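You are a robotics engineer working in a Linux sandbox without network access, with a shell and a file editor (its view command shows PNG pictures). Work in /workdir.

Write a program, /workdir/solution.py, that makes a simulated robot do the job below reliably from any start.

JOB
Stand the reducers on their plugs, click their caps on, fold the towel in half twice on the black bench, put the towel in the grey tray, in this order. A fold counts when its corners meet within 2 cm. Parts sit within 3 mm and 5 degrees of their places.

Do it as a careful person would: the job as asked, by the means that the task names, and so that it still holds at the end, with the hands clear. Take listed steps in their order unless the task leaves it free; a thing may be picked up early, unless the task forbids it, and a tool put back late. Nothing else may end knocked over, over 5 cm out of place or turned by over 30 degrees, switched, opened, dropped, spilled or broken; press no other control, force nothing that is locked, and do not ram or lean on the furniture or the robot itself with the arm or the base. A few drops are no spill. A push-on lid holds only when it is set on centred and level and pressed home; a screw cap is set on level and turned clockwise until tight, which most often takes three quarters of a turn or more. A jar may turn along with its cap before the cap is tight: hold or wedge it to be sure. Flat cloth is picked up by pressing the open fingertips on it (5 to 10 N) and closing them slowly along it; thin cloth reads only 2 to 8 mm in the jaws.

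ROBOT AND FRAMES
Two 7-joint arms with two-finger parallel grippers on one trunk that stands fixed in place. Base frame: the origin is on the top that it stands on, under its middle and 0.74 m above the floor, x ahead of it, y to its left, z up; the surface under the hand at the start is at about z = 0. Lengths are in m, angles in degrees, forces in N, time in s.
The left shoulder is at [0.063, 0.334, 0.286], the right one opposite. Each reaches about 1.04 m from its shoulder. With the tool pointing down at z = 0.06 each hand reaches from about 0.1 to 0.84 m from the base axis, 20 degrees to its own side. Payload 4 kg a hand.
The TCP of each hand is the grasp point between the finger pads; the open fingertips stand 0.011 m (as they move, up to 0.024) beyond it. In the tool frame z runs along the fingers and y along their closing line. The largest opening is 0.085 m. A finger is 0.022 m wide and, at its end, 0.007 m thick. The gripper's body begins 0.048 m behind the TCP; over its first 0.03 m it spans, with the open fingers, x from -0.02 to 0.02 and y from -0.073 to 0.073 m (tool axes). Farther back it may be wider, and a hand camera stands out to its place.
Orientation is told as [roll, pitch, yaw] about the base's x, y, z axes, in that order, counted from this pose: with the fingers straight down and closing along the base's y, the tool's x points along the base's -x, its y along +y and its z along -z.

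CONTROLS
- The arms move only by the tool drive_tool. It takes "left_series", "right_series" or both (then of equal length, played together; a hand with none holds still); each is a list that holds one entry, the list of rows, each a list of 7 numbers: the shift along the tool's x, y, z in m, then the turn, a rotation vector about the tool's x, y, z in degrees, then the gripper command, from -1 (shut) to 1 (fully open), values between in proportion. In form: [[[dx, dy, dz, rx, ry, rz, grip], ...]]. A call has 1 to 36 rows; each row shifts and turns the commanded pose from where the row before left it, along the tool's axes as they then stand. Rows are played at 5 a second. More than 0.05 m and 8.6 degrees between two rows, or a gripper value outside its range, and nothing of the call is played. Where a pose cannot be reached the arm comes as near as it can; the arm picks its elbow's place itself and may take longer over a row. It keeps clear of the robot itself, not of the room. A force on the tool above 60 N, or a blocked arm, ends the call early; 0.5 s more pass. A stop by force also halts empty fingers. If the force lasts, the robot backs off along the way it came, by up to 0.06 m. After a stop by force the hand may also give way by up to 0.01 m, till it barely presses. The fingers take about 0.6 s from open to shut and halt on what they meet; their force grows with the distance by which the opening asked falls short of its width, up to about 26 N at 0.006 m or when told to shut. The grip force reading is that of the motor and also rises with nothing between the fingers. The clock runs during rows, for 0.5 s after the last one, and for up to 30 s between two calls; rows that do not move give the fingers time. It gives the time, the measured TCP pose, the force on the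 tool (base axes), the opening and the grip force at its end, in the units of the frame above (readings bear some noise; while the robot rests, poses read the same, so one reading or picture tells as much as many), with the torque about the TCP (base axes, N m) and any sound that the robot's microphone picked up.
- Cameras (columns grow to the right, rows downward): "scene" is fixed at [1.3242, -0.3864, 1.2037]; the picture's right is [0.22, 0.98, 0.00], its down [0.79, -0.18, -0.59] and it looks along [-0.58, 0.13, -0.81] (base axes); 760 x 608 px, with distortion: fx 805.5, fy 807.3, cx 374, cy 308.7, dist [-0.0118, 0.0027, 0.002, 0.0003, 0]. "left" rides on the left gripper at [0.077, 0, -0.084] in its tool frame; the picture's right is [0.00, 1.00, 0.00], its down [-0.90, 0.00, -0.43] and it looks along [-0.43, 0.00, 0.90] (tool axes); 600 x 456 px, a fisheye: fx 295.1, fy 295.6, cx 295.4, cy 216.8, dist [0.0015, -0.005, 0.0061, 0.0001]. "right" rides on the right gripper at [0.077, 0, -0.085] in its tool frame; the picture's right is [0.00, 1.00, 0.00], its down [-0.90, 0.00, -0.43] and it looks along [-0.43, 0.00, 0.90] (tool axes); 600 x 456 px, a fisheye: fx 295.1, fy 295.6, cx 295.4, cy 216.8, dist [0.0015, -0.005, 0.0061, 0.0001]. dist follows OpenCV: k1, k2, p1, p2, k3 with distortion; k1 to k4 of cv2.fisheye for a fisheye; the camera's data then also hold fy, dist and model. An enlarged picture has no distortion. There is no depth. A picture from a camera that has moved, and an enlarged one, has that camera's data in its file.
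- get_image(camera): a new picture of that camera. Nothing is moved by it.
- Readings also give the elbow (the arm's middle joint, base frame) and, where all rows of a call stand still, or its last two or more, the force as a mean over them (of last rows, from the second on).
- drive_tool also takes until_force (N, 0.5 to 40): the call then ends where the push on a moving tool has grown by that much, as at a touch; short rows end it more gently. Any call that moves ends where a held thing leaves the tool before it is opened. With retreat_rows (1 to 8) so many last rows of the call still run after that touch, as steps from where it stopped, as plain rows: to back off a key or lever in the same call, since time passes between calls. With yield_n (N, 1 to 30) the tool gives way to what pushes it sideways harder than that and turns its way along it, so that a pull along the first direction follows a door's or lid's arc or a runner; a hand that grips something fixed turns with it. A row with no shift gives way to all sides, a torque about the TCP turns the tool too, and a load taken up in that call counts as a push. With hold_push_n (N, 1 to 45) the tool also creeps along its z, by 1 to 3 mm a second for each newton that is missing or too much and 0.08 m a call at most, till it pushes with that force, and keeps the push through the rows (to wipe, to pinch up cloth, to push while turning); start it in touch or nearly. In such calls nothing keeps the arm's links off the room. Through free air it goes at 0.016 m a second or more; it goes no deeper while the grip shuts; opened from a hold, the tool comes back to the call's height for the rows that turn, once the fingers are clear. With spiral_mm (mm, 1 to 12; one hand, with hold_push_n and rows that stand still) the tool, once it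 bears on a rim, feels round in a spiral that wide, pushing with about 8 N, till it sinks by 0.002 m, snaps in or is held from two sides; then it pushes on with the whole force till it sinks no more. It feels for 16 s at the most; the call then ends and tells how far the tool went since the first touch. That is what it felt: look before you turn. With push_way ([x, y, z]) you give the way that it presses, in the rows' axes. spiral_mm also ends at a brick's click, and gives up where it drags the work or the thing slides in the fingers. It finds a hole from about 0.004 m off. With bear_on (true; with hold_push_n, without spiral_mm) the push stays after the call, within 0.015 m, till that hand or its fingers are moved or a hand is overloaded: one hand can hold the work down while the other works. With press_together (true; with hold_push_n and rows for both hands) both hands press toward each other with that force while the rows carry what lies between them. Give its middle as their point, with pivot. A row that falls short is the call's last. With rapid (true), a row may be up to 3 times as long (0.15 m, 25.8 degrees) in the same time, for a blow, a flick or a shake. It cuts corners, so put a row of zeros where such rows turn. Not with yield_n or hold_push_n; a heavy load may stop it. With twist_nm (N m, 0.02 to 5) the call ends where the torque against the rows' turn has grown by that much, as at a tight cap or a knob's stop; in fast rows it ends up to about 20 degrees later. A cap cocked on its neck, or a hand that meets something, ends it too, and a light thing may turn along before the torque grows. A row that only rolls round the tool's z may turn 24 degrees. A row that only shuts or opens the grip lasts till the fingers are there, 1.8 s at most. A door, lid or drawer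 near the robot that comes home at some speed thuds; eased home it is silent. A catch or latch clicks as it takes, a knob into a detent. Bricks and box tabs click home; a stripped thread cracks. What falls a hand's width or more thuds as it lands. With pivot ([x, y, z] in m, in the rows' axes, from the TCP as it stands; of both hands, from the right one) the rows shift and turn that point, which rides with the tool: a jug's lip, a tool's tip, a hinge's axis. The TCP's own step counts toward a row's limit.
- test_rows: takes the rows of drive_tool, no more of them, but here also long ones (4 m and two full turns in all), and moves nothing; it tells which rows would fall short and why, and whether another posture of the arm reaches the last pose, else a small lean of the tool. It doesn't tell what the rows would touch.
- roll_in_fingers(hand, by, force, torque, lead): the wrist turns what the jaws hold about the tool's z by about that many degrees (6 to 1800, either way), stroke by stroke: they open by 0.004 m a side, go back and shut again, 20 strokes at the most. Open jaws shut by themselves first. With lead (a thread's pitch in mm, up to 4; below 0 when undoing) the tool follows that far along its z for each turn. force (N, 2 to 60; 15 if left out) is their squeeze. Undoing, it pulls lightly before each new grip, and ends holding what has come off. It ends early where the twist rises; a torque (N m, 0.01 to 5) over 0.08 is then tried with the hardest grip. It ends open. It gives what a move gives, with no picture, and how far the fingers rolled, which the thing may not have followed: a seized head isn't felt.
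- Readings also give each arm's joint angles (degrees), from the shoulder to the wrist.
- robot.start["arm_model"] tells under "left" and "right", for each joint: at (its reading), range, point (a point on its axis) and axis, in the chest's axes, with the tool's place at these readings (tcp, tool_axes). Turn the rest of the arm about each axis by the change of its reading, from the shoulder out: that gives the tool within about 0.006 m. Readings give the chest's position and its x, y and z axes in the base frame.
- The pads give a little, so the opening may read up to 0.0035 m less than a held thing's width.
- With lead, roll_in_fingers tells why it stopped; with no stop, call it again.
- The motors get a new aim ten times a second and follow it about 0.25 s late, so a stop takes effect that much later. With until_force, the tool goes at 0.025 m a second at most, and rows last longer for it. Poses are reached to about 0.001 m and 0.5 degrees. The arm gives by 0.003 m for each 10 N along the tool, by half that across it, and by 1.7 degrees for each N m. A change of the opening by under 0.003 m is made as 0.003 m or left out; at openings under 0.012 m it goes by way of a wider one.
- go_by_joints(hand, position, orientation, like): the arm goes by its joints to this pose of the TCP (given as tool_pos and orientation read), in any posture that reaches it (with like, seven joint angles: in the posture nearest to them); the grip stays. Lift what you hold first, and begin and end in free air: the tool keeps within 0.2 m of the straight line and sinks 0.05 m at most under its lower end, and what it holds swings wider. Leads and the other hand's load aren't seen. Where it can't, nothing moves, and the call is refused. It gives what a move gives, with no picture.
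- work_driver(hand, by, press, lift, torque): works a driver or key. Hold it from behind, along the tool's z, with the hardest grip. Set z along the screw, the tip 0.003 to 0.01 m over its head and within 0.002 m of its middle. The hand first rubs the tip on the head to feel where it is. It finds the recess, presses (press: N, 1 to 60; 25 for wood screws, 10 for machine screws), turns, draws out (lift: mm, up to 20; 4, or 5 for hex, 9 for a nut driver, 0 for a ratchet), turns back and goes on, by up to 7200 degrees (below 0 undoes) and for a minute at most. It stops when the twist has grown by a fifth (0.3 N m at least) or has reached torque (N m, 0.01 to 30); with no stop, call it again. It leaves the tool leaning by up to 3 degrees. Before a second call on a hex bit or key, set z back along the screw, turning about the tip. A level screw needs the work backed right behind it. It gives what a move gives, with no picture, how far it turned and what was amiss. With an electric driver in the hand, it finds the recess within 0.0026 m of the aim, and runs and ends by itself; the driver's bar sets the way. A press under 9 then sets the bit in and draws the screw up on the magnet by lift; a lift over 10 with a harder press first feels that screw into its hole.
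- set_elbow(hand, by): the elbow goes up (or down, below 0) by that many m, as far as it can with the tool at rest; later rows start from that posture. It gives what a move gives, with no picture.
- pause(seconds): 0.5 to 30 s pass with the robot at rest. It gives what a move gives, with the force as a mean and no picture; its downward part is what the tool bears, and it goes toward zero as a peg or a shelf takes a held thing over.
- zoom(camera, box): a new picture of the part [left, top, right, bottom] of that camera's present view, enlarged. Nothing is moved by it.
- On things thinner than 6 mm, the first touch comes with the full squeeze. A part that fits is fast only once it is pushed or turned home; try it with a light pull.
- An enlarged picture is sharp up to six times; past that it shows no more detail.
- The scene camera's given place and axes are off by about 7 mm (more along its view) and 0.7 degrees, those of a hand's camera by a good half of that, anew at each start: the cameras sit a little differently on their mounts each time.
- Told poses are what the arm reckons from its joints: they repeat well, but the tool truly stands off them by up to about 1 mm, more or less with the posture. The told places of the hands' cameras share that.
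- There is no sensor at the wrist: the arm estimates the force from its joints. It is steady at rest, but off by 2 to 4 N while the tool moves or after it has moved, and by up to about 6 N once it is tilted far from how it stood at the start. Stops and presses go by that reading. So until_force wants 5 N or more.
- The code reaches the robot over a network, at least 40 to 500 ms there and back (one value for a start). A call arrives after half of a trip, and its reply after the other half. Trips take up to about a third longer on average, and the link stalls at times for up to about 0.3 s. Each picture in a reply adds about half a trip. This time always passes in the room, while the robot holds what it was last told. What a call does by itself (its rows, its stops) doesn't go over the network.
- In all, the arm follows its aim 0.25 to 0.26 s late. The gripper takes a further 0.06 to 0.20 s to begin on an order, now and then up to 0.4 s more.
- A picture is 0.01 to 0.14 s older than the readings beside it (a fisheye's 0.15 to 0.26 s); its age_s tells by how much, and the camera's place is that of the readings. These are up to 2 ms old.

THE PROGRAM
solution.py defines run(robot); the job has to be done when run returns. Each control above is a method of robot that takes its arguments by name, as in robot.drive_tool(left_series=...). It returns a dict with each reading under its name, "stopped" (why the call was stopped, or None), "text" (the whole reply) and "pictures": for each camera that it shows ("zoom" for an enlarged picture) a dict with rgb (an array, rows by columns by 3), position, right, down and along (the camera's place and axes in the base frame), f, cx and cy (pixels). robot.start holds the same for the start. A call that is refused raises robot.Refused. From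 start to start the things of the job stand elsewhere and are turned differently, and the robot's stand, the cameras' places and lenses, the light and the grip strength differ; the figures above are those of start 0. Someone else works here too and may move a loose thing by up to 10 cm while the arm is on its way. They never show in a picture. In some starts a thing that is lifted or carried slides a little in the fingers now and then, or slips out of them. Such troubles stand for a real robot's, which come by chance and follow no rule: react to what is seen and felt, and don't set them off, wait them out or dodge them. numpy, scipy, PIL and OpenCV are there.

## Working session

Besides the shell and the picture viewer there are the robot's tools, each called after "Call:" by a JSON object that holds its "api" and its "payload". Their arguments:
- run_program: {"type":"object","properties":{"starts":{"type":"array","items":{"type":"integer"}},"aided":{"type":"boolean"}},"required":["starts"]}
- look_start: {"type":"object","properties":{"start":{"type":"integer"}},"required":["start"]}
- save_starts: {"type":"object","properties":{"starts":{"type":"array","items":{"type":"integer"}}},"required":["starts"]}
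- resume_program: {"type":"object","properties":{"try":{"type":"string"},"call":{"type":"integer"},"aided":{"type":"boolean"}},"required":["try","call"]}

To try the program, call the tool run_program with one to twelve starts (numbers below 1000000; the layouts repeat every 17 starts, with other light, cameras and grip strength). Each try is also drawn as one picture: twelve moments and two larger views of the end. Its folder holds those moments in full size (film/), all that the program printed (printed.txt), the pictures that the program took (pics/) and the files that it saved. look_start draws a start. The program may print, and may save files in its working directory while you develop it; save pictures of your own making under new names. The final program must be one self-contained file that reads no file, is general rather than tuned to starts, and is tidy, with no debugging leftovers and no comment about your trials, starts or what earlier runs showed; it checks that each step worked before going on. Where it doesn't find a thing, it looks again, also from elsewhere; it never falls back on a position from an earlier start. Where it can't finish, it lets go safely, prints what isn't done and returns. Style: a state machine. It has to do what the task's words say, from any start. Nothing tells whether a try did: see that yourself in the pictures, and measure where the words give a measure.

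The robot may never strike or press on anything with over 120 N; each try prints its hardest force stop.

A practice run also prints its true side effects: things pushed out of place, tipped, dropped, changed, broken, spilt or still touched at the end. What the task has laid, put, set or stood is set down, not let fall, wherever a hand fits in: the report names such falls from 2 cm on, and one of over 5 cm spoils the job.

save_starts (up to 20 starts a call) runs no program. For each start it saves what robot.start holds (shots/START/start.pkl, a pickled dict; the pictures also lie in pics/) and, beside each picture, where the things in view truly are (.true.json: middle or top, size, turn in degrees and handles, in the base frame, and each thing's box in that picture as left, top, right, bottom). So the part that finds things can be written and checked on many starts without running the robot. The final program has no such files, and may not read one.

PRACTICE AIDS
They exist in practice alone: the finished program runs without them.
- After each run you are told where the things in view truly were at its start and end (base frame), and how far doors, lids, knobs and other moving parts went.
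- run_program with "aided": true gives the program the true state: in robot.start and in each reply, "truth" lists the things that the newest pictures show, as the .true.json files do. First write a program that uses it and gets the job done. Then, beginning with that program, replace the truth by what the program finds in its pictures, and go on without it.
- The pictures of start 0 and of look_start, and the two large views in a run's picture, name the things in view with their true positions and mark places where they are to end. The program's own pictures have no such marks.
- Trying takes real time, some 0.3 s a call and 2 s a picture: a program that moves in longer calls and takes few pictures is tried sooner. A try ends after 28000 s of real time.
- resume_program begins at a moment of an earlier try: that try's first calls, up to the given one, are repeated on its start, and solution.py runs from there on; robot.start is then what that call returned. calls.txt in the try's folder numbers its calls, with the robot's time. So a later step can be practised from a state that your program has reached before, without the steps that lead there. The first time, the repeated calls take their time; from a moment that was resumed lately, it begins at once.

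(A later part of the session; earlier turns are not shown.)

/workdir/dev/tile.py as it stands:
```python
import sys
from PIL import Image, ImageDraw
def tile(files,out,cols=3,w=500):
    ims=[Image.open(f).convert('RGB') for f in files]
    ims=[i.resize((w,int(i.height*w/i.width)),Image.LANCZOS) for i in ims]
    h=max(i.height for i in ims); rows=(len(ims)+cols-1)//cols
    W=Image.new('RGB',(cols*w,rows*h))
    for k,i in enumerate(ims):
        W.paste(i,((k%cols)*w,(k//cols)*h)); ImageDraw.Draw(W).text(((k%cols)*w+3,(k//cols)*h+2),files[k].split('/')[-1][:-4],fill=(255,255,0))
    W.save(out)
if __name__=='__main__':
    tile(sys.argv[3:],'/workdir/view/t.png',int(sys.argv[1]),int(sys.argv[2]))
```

View /workdir/view/t.png

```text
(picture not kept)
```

```bash
cd /workdir; ls runs | tail -3; ls runs/019_start1/pics | grep png | tail -16 | tr '\n' ' '; python3 dev/tile.py 2 700 $(ls runs/019_start1/pics/*.png | awk -F/ '{split($4,a,"_"); if (a[1]+0>=449 && a[1]+0<=452) print}')
```

```text
017_start1
018_start1
019_start1
444_right.png 445_scene.png 446_scene.png 450_left.png 451_right.png 453_scene.png 454_left.png 455_right.png 457_scene.png 458_left.png 459_right.png 462_scene.png 463_left.png 464_right.png 467_right.png 
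```

View /workdir/view/t.png

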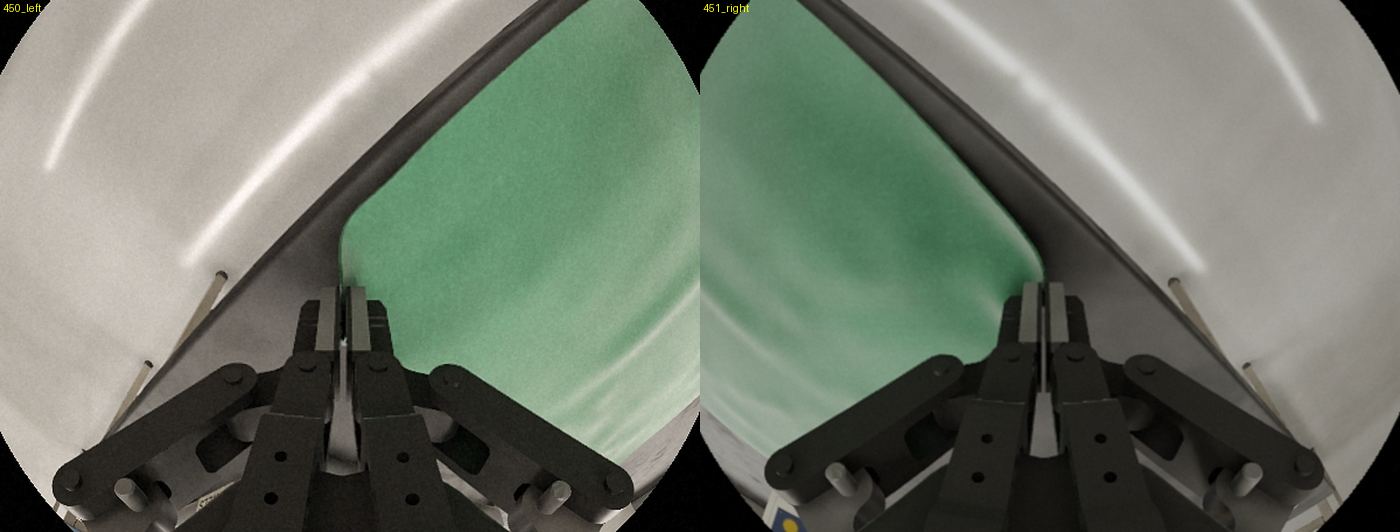

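```bash
cd /workdir/dev; ls -la . src; cat build.sh; wc -l src/*.py *.py
```

```text
.:
total 100
drwxr-xr-x 3 agent agent 4096 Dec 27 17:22 .
drwxr-xr-x 8 agent agent 4096 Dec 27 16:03 ..
-rw-r--r-- 1 agent agent 2794 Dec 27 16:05 base.py
-rwxr-xr-x 1 agent agent  129 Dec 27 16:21 build.sh
-rw-r--r-- 1 agent agent 1532 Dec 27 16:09 cam0.py
-rw-r--r-- 1 agent agent 1399 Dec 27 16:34 e1.py
-rw-r--r-- 1 agent agent 1078 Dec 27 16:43 e2.py
-rw-r--r-- 1 agent agent 1377 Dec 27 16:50 e3.py
-rw-r--r-- 1 agent agent 1984 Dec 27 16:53 e4.py
-rw-r--r-- 1 agent agent  851 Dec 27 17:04 e5.py
-rw-r--r-- 1 agent agent  835 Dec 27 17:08 e6.py
-rw-r--r-- 1 agent agent 1545 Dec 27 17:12 e7.py
-rw-r--r-- 1 agent agent 1250 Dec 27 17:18 e8.py
-rw-r--r-- 1 agent agent  931 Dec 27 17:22 e9.py
-rw-r--r-- 1 agent agent 1758 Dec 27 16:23 exp_fit.py
-rw-r--r-- 1 agent agent 5255 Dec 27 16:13 geo_fit.py
-rw-r--r-- 1 agent agent 7628 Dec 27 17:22 hx.py
-rwxr-xr-x 1 agent agent  263 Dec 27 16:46 last.sh
-rw-r--r-- 1 agent agent 1701 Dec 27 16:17 lib.py
drwxr-xr-x 2 agent agent 4096 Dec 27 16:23 src
-rw-r--r-- 1 agent agent 1181 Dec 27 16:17 t_find.py
-rw-r--r-- 1 agent agent  604 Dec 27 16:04 tile.py
-rw-r--r-- 1 agent agent  575 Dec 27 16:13 x.pkl

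src:
total 68
drwxr-xr-x 2 agent agent  4096 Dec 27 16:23 .
drwxr-xr-x 3 agent agent  4096 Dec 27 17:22 ..
-rw-r--r-- 1 agent agent  2915 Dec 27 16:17 00_head.py
-rw-r--r-- 1 agent agent   411 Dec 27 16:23 05_dbg.py
-rw-r--r-- 1 agent agent 10710 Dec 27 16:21 10_view.py
-rw-r--r-- 1 agent agent 11863 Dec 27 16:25 20_things.py
-rw-r--r-- 1 agent agent 13202 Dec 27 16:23 30_body.py
-rw-r--r-- 1 agent agent 11414 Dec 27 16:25 40_fit.py
#!/bin/bash
cd /workdir; cat dev/src/[0-8]*.py "$@" > solution.py; python3 -c "import ast;ast.parse(open('solution.py').read())"
  105 src/00_head.py
    9 src/05_dbg.py
  218 src/10_view.py
  257 src/20_things.py
  232 src/30_body.py
  207 src/40_fit.py
   44 base.py
   23 cam0.py
   29 e1.py
   23 e2.py
   27 e3.py
   33 e4.py
   15 e5.py
   19 e6.py
   28 e7.py
   20 e8.py
   18 e9.py
   33 exp_fit.py
   78 geo_fit.py
  119 hx.py
   29 lib.py
   16 t_find.py
   12 tile.py
 1594 total
```

```bash
cd /workdir/dev; cat src/00_head.py src/05_dbg.py src/10_view.py
```

```text
"""Fits reducers and dust caps on their plate, then folds the towel twice and lays it in the tray.

Lengths are in metres, angles in degrees and places in the robot's base frame. A pose of a hand is
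[x, y, z, yaw, lean, side]: the TCP, its turn about the vertical, and its tilt about the closing
line (lean) and across it (side).
"""
import itertools
from dataclasses import dataclass, field

import cv2
import numpy as np
from scipy import ndimage
from scipy.optimize import least_squares, minimize
from scipy.spatial.transform import Rotation

HANDS = ("left", "right")
UP = np.array([0.0, 0.0, 1.0])
TOOL_DOWN = np.diag([-1.0, 1.0, -1.0])
OPEN = 0.085


class Trouble(Exception):
    """A step has not worked; the state machine decides how to go on."""


# ---------------------------------------------------------------- geometry

def norm(v):
    return np.linalg.norm(v, axis=-1)


def unit(v):
    v = np.asarray(v, float)
    return v / np.maximum(norm(v), 1e-9)[..., None]


def heading(degrees):
    angle = np.radians(degrees)
    return np.stack([np.cos(angle), np.sin(angle)], -1)


def bearing(v):
    v = np.asarray(v, float)
    return np.degrees(np.arctan2(v[..., 1], v[..., 0]))


def across(v):
    """The plane vector turned by a quarter turn to the left."""
    v = np.asarray(v, float)
    return np.stack([-v[..., 1], v[..., 0]], -1)


def wrap(degrees):
    return (degrees + 180.0) % 360.0 - 180.0


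def at_height(xy, z):
    xy = np.asarray(xy, float)[..., :2]
    return np.concatenate([xy, np.broadcast_to(z, xy.shape[:-1])[..., None]], -1)


def grid(*axes):
    return np.stack(np.meshgrid(*axes, indexing="ij"), -1)


def ring(count):
    return heading(np.arange(count) * 360.0 / count)


def tool_axes(pose):
    """The tool's axes, as columns, of one pose or an array of them."""
    pose = np.asarray(pose, float)
    flat = pose.reshape(-1, 6)
    turn = Rotation.from_rotvec(flat[:, 3:4] * UP, degrees=True).as_matrix()
    tilt = Rotation.from_rotvec(flat[:, [5, 4, 3]] * [1, 1, 0], degrees=True).as_matrix()
    return (turn @ TOOL_DOWN @ tilt).reshape(pose.shape[:-1] + (3, 3))


def tool_angles(axes):
    """Yaw, lean and side of a tool with these axes."""
    whole = Rotation.from_matrix(TOOL_DOWN @ axes)
    quat = whole.as_quat()
    twist = 2 * np.arctan2(quat[2], quat[3])
    side, lean, _ = (Rotation.from_rotvec(-twist * UP) * whole).as_rotvec(degrees=True)
    return np.array([wrap(-np.degrees(twist)), lean, side])


def shifted(pose, by):
    pose = np.array(pose, float)
    pose[..., :len(by)] += by
    return pose


def raised(pose, z):
    pose = np.array(pose, float)
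    pose[..., 2] = z
    return pose


def tip_reach(width):
    """How far the fingertips stand beyond the TCP at this opening."""
    return np.interp(width, [0, 0.018, 0.035, 0.046, 0.055, 0.07, 0.085],
                     [0.0239, 0.0242, 0.0232, 0.0217, 0.02, 0.0162, 0.0106])


def dbg(*args):
    def fmt(a):
        if isinstance(a, (list, tuple)): return '[' + ' '.join(fmt(b) for b in a) + ']'
        if isinstance(a, np.ndarray): return fmt(a.tolist()) if a.ndim else fmt(a.item())
        if isinstance(a, (float, np.floating)): return ('%.3f' if abs(a) < 1 else '%.1f') % a
        return str(a)
    with open('dbg.txt', 'a') as f: f.write(' '.join(fmt(a) for a in args) + '\n')


# ---------------------------------------------------------------- pictures

class View:
    """A picture, its camera and the colour measures that the finders work on."""

    def __init__(self, picture, camera, tool=None):
        self.camera = camera
        self.tool = tool
        self.rgb = picture["rgb"]
        self.told_place = np.array(picture["position"], float)
        u, _, vt = np.linalg.svd(np.array([picture[k] for k in ("right", "down", "along")], float))
        self.told_axes = u @ vt
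        self.focal = np.array([picture["f"], picture.get("fy", picture["f"])])
        self.centre = np.array([picture["cx"], picture["cy"]])
        self.fisheye = picture.get("model") == "fisheye"
        self.dist = np.array(picture.get("dist", np.zeros(5)), float)
        self.mount(np.zeros(6))
        self.clear = self._clear_part()
        self._measure_colours()

    def mount(self, error):
        """Correct the told camera by a shift and a turn in its own axes."""
        self.place = self.told_place + error[:3] @ self.told_axes
        self.axes = cv2.Rodrigues(np.array(error[3:], float))[0].T @ self.told_axes
        return self

    def _bent(self, q):
        """Where the lens puts the camera-frame directions q, in focal lengths."""
        k = self.dist
        if self.fisheye:
            radius = np.hypot(q[..., 0], q[..., 1]) + 1e-12
            angle = np.arctan2(radius, q[..., 2])
            bend = np.polyval([k[3], k[2], k[1], k[0], 1], np.minimum(angle, 1.4) ** 2)
            return q[..., :2] * (angle * bend / radius)[..., None]
        depth = np.maximum(q[..., 2], 1e-3)
        x, y = q[..., 0] / depth, q[..., 1] / depth
        r2 = np.minimum(x * x + y * y, 3.0)
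        bend = np.polyval([k[4], k[1], k[0], 1], r2)
        return np.stack([x * bend + 2 * k[2] * x * y + k[3] * (r2 + 2 * x * x),
                         y * bend + k[2] * (r2 + 2 * y * y) + 2 * k[3] * x * y], -1)

    def project(self, points):
        return self._bent((np.asarray(points, float) - self.place) @ self.axes.T) * self.focal + self.centre

    def rays(self, pixels):
        wanted = (np.asarray(pixels, float) - self.centre) / self.focal
        guess = wanted
        for _ in range(4):
            if self.fisheye:
                angle = norm(guess)
                q = at_height(unit(guess) * np.sin(angle)[..., None], np.cos(angle))
            else:
                q = at_height(guess, 1.0)
            guess = guess + wanted - self._bent(q)
        return unit(q) @ self.axes

    def on_level(self, pixels, z):
        """Where the rays of these pixels meet the level z."""
        rays = self.rays(pixels)
        return (self.place + rays * ((z - self.place[2]) / np.minimum(rays[..., 2], -0.02))[..., None])[..., :2]

    def read(self, image, pixels, outside=0.0):
        """The image's values at these pixels."""
        pixels = np.asarray(pixels, float)
        flat = pixels.reshape(-1, 2).T[::-1]
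        return ndimage.map_coordinates(image, flat, output=np.float32, order=1, cval=outside).reshape(pixels.shape[:-1])

    def shows(self, points):
        return self.read(self.clear, self.project(points)) > 0.99

    def pixel_size(self, point):
        return norm(point - self.place) / self.focal[0]

    def _clear_part(self):
        """Ones where the picture shows the room, zeros at its border and on the camera's own hand."""
        clear = np.zeros(self.rgb.shape[:2], np.uint8)
        clear[3:-3, 3:-3] = 1
        if self.fisheye:
            rows, columns = np.indices(clear.shape)
            clear[np.hypot(columns - self.centre[0], rows - self.centre[1]) > 1.03 * self.focal[0]] = 0
        if self.tool is not None:
            place, axes, width = self.tool
            gap, tip = width / 2, tip_reach(width)
            pad = [(gap - 0.002, tip + 0.003), (gap + 0.010, tip + 0.003), (gap + 0.016, tip - 0.04), (gap - 0.002, tip - 0.04)]
            link = [(gap - 0.001, tip - 0.042), (gap + 0.03, tip - 0.036), (gap / 2 + 0.055, -0.08), (gap / 2, -0.075)]
            palm = [(0.0, -0.06), (0.03, -0.06), (0.06, -0.12), (0.0, -0.12)]
            for sign, (outline, half) in itertools.product((-1, 1), ((pad, 0.014), (link, 0.02), (palm, 0.022))):
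                corners = np.array([(x, sign * y, z) for y, z in outline for x in (-half, half)])
                hull = cv2.convexHull(self.project(place + corners @ axes.T).round().astype(np.int32))
                cv2.fillConvexPoly(clear, hull, 0)
        return clear

    def _measure_colours(self):
        """Brightness and four colour measures, free of the picture's colour cast."""
        rgb = cv2.GaussianBlur(self.rgb.astype(np.float32), (0, 0), 0.6) + 6
        some = rgb[::4, ::4][self.clear[::4, ::4] > 0]
        some = some[(some.min(1) > 35) & (some.max(1) < 250)]
        shares = some / some.mean(1, keepdims=True)
        grey = np.ones(3)
        for spread in (0.2, 0.1, 0.05):
            near = shares[norm(shares - grey) < spread]
            grey = np.median(near, 0) if len(near) > 50 else grey
        r, g, b = np.moveaxis(rgb / grey.astype(np.float32), -1, 0)
        self.bright = (r + g + b) / 3
        level = self.bright + 15
        self.colours = {"red": (r - g - np.maximum(g - b, 0)) / level,
                        "yellow": (np.minimum(r, g) - b - np.abs(r - g) / 2) / level,
                        "green": (g - np.maximum(r, b - 0.3 * np.maximum(b - r, 0))) / level,
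                        "blue": (b - np.maximum(r, 2 * g - b)) / level,
                        "pale": (r - b) / level,
                        "bright": np.log(level)}


class Plan:
    """A grid on the bench, on which pictures are laid out as seen from above."""

    def __init__(self, low, high, step):
        self.low, self.step = np.array(low, float), step
        self.places = grid(np.arange(low[0], high[0], step), np.arange(low[1], high[1], step))

    @classmethod
    def around(cls, middle, half, step):
        return cls(np.array(middle[:2]) - half, np.array(middle[:2]) + half, step)

    def lay(self, view, z, *images):
        pixels = view.project(at_height(self.places, z)).astype(np.float32)
        return [cv2.remap(np.asarray(image, np.float32), pixels, None, cv2.INTER_LINEAR) for image in images]

    def place(self, cells):
        return self.low + np.asarray(cells, float) * self.step

    def cell(self, places):
        return (np.asarray(places, float)[..., :2] - self.low) / self.step

    def read(self, image, places, outside=0.0):
        cells = self.cell(places)
        values = ndimage.map_coordinates(image, cells.reshape(-1, 2).T, output=np.float32, order=1, cval=outside)
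        return values.reshape(cells.shape[:-1])

    def peaks(self, score, least, apart):
        size = 2 * int(apart / self.step) + 1
        tops = (score >= cv2.dilate(score, np.ones((size, size), np.uint8))) & (score > least)
        return sorted(((float(score[tuple(c)]), self.place(c)) for c in np.argwhere(tops)), key=lambda peak: -peak[0])

    def ring_match(self, image, valid, radius, sign, soft):
        """For every cell, the share of a circle round it along which the image has an edge.

        The sign is 1 for a rise outward, -1 for a fall and 0 for either; soft is the
        slope per cell that counts as half an edge.
        """
        slopes = [cv2.Sobel(image, cv2.CV_32F, dx, dy, scale=0.125) for dx, dy in ((0, 1), (1, 0))]
        size = np.hypot(*slopes)
        gx, gy = (slope * (valid > 0.99) / (size + soft) for slope in slopes)
        reach = int(radius / self.step) + 3
        offsets = grid(*[np.arange(-reach, reach + 1.0)] * 2)
        weight = np.exp(-0.5 * ((norm(offsets) - radius / self.step) / 0.7) ** 2)
        nx, ny = np.moveaxis(unit(offsets), -1, 0)
        if sign:
            terms = ((gx, sign * nx), (gy, sign * ny))
        else:
            scale = 1 / np.maximum(np.hypot(gx, gy), 1e-6)
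            terms = (((gx * gx - gy * gy) * scale, nx * nx - ny * ny), (2 * gx * gy * scale, 2 * nx * ny))
        return sum(cv2.filter2D(part.astype(np.float32), -1, kernel * weight / weight.sum()) for part, kernel in terms)


@dataclass
class Edges:
    """Points of a model's outline, and the edges that a picture shows beside them."""
    view: View
    points: np.ndarray
    normals: np.ndarray
    pixels: np.ndarray
    sought: int

    def misses(self, points):
        """Pixels by which the model's points miss their edges when they stand at these places."""
        return np.sum((self.view.project(points) - self.pixels) * self.normals, -1)


def find_edges(view, measure, sign, points, places, normals, reach):
    """Seek an edge of a colour measure within reach pixels of each model point, along its normal."""
    steps = np.arange(-reach - 1.5, reach + 1.6, 0.5)
    start = view.project(places)
    line = start[:, None] + normals[:, None] * steps[:, None]
    visible = view.read(view.clear, line).min(1) > 0.99
    slope = ndimage.gaussian_filter1d(view.read(view.colours[measure], line), 1.3, axis=1, order=1)
    slope = slope * sign if sign else np.abs(slope)
    best = 2 + (slope * np.exp(-0.5 * (steps / (1.2 * reach)) ** 2))[:, 2:-2].argmax(1)
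    before, top, after = (slope[np.arange(len(best)), best + k] for k in (-1, 0, 1))
    offset = steps[best] + np.clip(0.25 * (before - after) / np.minimum(before - 2 * top + after, -1e-9), -0.5, 0.5)
    good = visible & (top > 0.012) & (np.abs(offset) < reach)
    return Edges(view, points[good], normals[good], (start + normals * offset[:, None])[good], int(visible.sum()))


def round_outline(view, circles, foot, axes):
    """Points and normals of the outline of a round body, given by (radius, height) circles."""
    points = np.concatenate([at_height(radius * ring(96), height) for radius, height in circles])
    normals = ring(40)
    return points[np.argmax(view.project(foot + points @ axes.T) @ normals.T, 0)], normals


def fit_edges(edges, placed, guess, spread):
    """The parameters that lay the outlines on their edges, and the share of the outlines that then fits.

    placed(parameters, points) tells where model points stand; spread is how far each
    parameter is expected to lie from the guess.
    """
    guess, spread = np.asarray(guess, float), np.asarray(spread, float)

    def misses(parameters):
        return np.concatenate([e.misses(placed(parameters, e.points)) for e in edges])

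    steps = least_squares(lambda s: np.r_[misses(guess + s * spread), 0.5 * s], np.zeros(len(guess)),
                          loss="soft_l1", f_scale=0.4, max_nfev=20).x
    found = guess + steps * spread
    return found, np.sum(np.abs(misses(found)) < 1.2) / max(sum(e.sought for e in edges), 30)
```

```bash
cd /workdir/dev; cat src/20_things.py
```

```text
# ---------------------------------------------------------------- the rigid things

@dataclass(frozen=True)
class Kind:
    """A round thing. Each outline is a colour measure, its sign outward, and (radius, height) circles."""
    name: str
    size: str
    radius: float
    height: float
    grip_width: float
    grip_height: float
    outlines: tuple
    colour: str = ""


def reducer_kind(size, foot, top, bore, height):
    outlines = (("bright", 0, ((top, height),)), ("bright", 1, ((bore, height),)), ("bright", -1, ((foot, 0.003),)))
    return Kind(f"{size} reducer", size, foot, height, 2 * top, height - 0.016, outlines)


def cap_kind(size, colour, radius):
    outlines = ((colour, -1, ((radius, 0.0), (radius, 0.0115))),)
    return Kind(f"{colour} cap", size, radius, 0.012, 2 * radius, 0.002, outlines, colour)


def plug_kind(size, radius):
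    outlines = (("pale", -1, ((radius, 0.0), (radius, 0.0085), (radius - 0.0028, 0.012))),)
    return Kind(f"{size} plug", size, radius, 0.012, 0.0, 0.0, outlines)


REDUCERS = {"large": reducer_kind("large", 0.0275, 0.0198, 0.0118, 0.045),
            "small": reducer_kind("small", 0.020, 0.0148, 0.0078, 0.040)}
CAPS = {"large": cap_kind("large", "red", 0.023), "small": cap_kind("small", "yellow", 0.0182)}
PLUGS = {"large": plug_kind("large", 0.0195), "small": plug_kind("small", 0.0115)}
PLATE_TOP = 0.012
PLATE_HALF = np.array([0.114, 0.070])
SEATS = [(size, np.array([x, y])) for size, y in (("large", -0.036), ("small", 0.036)) for x in (-0.075, 0.0, 0.075)]
LEAFLET_HALF = np.array([0.21, 0.0965])
LEAFLET_SLOPE = np.array([-0.134, 0.265])
BENCH_PART = ((0.0, -1.1), (1.1, 0.35))


@dataclass
class Part:
    kind: Kind
    place: np.ndarray
    score: float = 0.0


def on_bench(pose, local):
    """Plane points of a thing that stands at [x, y, yaw], in the base frame."""
    pose, local = np.asarray(pose, float), np.asarray(local, float)
    ahead = heading(pose[..., 2])
    return pose[..., :2] + local[..., :1] * ahead + local[..., 1:2] * across(ahead)


def in_frame(pose, places):
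    """Base-frame places in the frame of a thing that stands at [x, y, yaw]."""
    offset, ahead = np.asarray(places, float)[..., :2] - pose[:2], heading(pose[2])
    return np.stack([offset @ ahead, offset @ across(ahead)], -1)


def kind_edges(view, kind, foot, reach, axes=np.eye(3), outlines=None):
    """The edges of a round thing whose foot is about at this place."""
    found = []
    for measure, sign, circles in outlines or kind.outlines:
        points, normals = round_outline(view, circles, foot, axes)
        if kind in REDUCERS.values() and circles[0][1] < kind.height / 2:
            eye = (view.place - foot) @ axes
            hidden = np.zeros(len(points), bool)
            for radius, height in ((kind.grip_width / 2, kind.height), (0.8 * kind.radius, 0.016)):
                crossing = points + (eye - points) * (height - points[:, 2:]) / (eye[2] - points[:, 2:])
                hidden |= norm(crossing[:, :2]) < radius + 0.002
            points, normals = points[~hidden], normals[~hidden]
        if len(points):
            found.append(find_edges(view, measure, sign, points, foot + points @ axes.T, normals, reach))
    return found


def measure_upright(view, kind, place, level=0.0, doubt=0.004):
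    """The exact place of an upright round thing that stands near this one, and how well it fits."""
    fit = 0.0
    for reach in (max(doubt / view.pixel_size(at_height(place, level)), 2.5), 2.5, 2.0):
        edges = kind_edges(view, kind, at_height(place, level), reach)
        place, fit = fit_edges(edges, lambda xy, points: points + at_height(xy, level), place, [0.01, 0.01])
    return place, fit


def upright_score(view, plan, kind, level=0.0):
    """For each cell, how much the picture looks as if such a thing stood there."""
    blur = max(0.6, 0.4 * plan.step / view.pixel_size(at_height(plan.places.mean((0, 1)), 0.0)))
    scores = []
    for measure, sign, circles in kind.outlines:
        radius, height = np.mean(circles, 0)
        image, valid = plan.lay(view, level + height, cv2.GaussianBlur(view.colours[measure], (0, 0), blur), view.clear)
        scores.append(np.maximum(plan.ring_match(image, valid, radius, sign, 0.02), 0.0))
    return np.prod(scores, 0) ** (1 / len(scores))


def find_parts(view, kinds, plan):
    """The upright reducers and caps of these kinds that the picture shows on the bench."""
    found = []
    for kind in kinds:
        for score, place in plan.peaks(upright_score(view, plan, kind), 0.4, 0.015)[:8]:
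            if kind.colour:
                inside = view.read(view.colours[kind.colour], view.project(at_height(place + 0.6 * kind.radius * ring(8), 0.008)))
                if np.median(inside) < 0.12:
                    continue
            place, fit = measure_upright(view, kind, place, doubt=0.003)
            if score * fit > 0.4:
                found.append(Part(kind, place, score * fit))
    kept = []
    for part in sorted(found, key=lambda p: -p.score):
        if all(norm(part.place - other.place) > 0.03 for other in kept):
            kept.append(part)
    return kept


def seat_place(plate, index):
    return on_bench(plate, SEATS[index][1])


def find_plate(view):
    """[x, y, yaw] of the blue plate, from its six plugs, or None."""
    plan = Plan(*BENCH_PART, 0.002)
    matches = {size: cv2.GaussianBlur(upright_score(view, plan, kind, PLATE_TOP), (0, 0), 1.0) for size, kind in PLUGS.items()}
    blue = plan.lay(view, PLATE_TOP, view.colours["blue"])[0]
    between = np.array([(x, y) for x in (-0.04, 0.04) for y in (-0.05, 0.0, 0.05)])
    best, plate = 0.25, None
    for _, middle in plan.peaks(matches["large"], 0.2, 0.02)[:30]:
        yaws = np.arange(0.0, 360.0, 1.5)
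        poses = np.c_[middle - SEATS[1][1][1] * across(heading(yaws)), yaws]
        score = np.mean([plan.read(matches[size], on_bench(poses, local)) for size, local in SEATS], 0)
        score *= np.mean(plan.read(blue, on_bench(poses[:, None], between)) > 0.08, 1)
        if score.max() > best:
            best, plate = score.max(), poses[score.argmax()]
    return plate


def plug_edges(view, plate, reach, seats=range(len(SEATS))):
    """The edges of the bare plugs, with their model points in the plate's frame."""
    axes = Rotation.from_euler("z", plate[2], degrees=True).as_matrix()
    found = []
    for index in seats:
        size, local = SEATS[index]
        edges = kind_edges(view, PLUGS[size], at_height(seat_place(plate, index), PLATE_TOP), reach, axes)[0]
        edges.points = edges.points + at_height(local, PLATE_TOP)
        found.append(edges)
    return found


def on_plate(plate, points):
    return at_height(on_bench(plate, points), points[:, 2])


def measure_plate(view, plate, seats=range(len(SEATS))):
    fit = 0.0
    for reach in (5.0, 3.0, 2.0):
        plate, fit = fit_edges(plug_edges(view, plate, reach, seats), on_plate, plate, [0.01, 0.01, 2.0])
    return plate, fit


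def calibrate_on_plate(views, plates):
    """The error of a hand camera's mount, the plate's pose and the fit, from views of the plugs from several sides."""
    spread = np.array([0.004] * 3 + [0.008] * 3 + [0.01, 0.01, 1.0])
    guess, steps = np.r_[np.zeros(6), plates[-1]], np.zeros(9)

    def misses(steps):
        values = guess + steps * spread
        for view in views:
            view.mount(values[:6])
        return np.concatenate([e.misses(on_plate(values[6:], e.points)) for e in edges] + [3 * steps])

    for reach in (7.0, 3.0, 2.0):
        edges = [e for view, plate in zip(views, plates) for e in plug_edges(view, plate, reach)]
        steps = least_squares(misses, steps, loss="soft_l1", f_scale=0.6).x
        fit = np.sum(np.abs(misses(steps)) < 1.2) / sum(e.sought for e in edges)
        values = guess + steps * spread
        plates = [values[6:]] * len(views)
    return values[:6], values[6:], fit


def calibrate_on_parts(view, seen, known):
    """The error of a camera's mount, from where its picture shows things whose places are known."""
    def middles(parts):
        return np.array([at_height(p.place, 0.7 * p.kind.height) for p in parts])

    offsets = [k.place - s.place for s in seen for k in known if s.kind == k.kind and norm(k.place - s.place) < 0.07]
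    if len(offsets) < 3:
        return None
    shift = max(offsets, key=lambda o: sum(norm(o - other) < 0.012 for other in offsets))
    pairs = [(s, k) for s in seen for k in known if s.kind == k.kind and norm(k.place - s.place - shift) < 0.02]
    if len(pairs) < 3:
        return None
    pixels = view.project(middles([s for s, _ in pairs]))
    points = middles([k for _, k in pairs])
    spread = np.array([0.004] * 3 + [0.008] * 3) * (1 if view.fisheye else 2)
    steps = least_squares(lambda s: np.r_[(view.mount(s * spread).project(points) - pixels).ravel(), 0.5 * s],
                          np.zeros(6), loss="soft_l1", f_scale=0.7).x
    return steps * spread


def measure_held(view, kind, foot):
    """Where the foot of a held part is, by how much the part has swung about the closing line, and the fit."""
    axes = view.tool[1]

    def swung(angle):
        return Rotation.from_rotvec(axes[:, 1] * angle, degrees=True).as_matrix()

    def placed(values, points):
        return foot + kind.height * UP + values[:3] + (points - kind.height * UP) @ swung(values[3]).T

    values, fit = np.zeros(4), 0.0
    for reach in (9.0, 5.0, 3.0, 2.0):
        edges = kind_edges(view, kind, placed(values, np.zeros(3)), reach, swung(values[3]))
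        values, fit = fit_edges(edges, placed, values, [0.004, 0.004, 0.001 if kind.colour else 0.004, 0.3 if kind.colour else 4.0])
    return placed(values, np.zeros(3)), values[3], fit


def leaflet_points(leaflet, along, up):
    """Points of the leaflet's face, by their distance along its foot and their share of its height."""
    local = np.stack([along, -LEAFLET_HALF[1] - LEAFLET_SLOPE[0] * up], -1)
    places = on_bench(leaflet, local)
    return at_height(places, LEAFLET_SLOPE[1] * up)


def find_leaflet(view):
    """[x, y, yaw] of the standing leaflet, from its light sheet and its dark blue panel, and how well it fits."""
    bench = np.percentile(view.colours["bright"][view.clear > 0], 25)
    paper = np.clip((view.colours["bright"] - bench - 0.15) / 0.25, 0, 1) * (np.abs(view.colours["pale"]) < 0.2)
    panel = np.clip(view.colours["blue"] / 0.15, 0, 1)
    spots = np.clip(np.maximum(view.colours["red"], view.colours["yellow"]) / 0.2, 0, 1)
    marks = [(paper, grid(np.linspace(-0.195, 0.195, 9), [0.035, 0.5]), 1.0),
             (paper, grid([-0.2, -0.1, 0.04, 0.2], [0.1, 0.25, 0.4]), 1.0),
             (paper, grid(np.linspace(-0.195, 0.195, 9), [-0.04]), -1.0),
             (panel, grid([0.062, 0.102, 0.146, 0.187], [0.1, 0.21, 0.355]), 1.5),
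             (spots, grid([0.081, 0.124, 0.167], [0.14, 0.29]), 1.0)]

    def score(poses, blur):
        total = 0.0
        for image, where, weight in marks:
            where = where.reshape(-1, 2)
            pixels = view.project(leaflet_points(poses[:, None], where[:, 0], where[:, 1]))
            total = total + weight * view.read(cv2.GaussianBlur(image.astype(np.float32), (0, 0), blur), pixels).mean(1)
        return total

    poses = grid(np.arange(-0.2, 0.8, 0.016), np.arange(-1.0, 0.0, 0.016), np.arange(30.0, 200.0, 6.0)).reshape(-1, 3)
    first = view.read(cv2.GaussianBlur(panel, (0, 0), 5), view.project(leaflet_points(poses, np.array(0.124), np.array(0.22))))
    poses = poses[first > 0.15]
    if not len(poses):
        return None, 0.0
    near = grid(*[np.linspace(-0.012, 0.012, 7)] * 2, np.linspace(-4, 4, 7)).reshape(-1, 3)
    poses = (poses[np.argsort(-score(poses, 3.0))[:12], None] + near).reshape(-1, 3)
    scores = score(poses, 1.0)
    return poses[scores.argmax()], float(scores.max())
```

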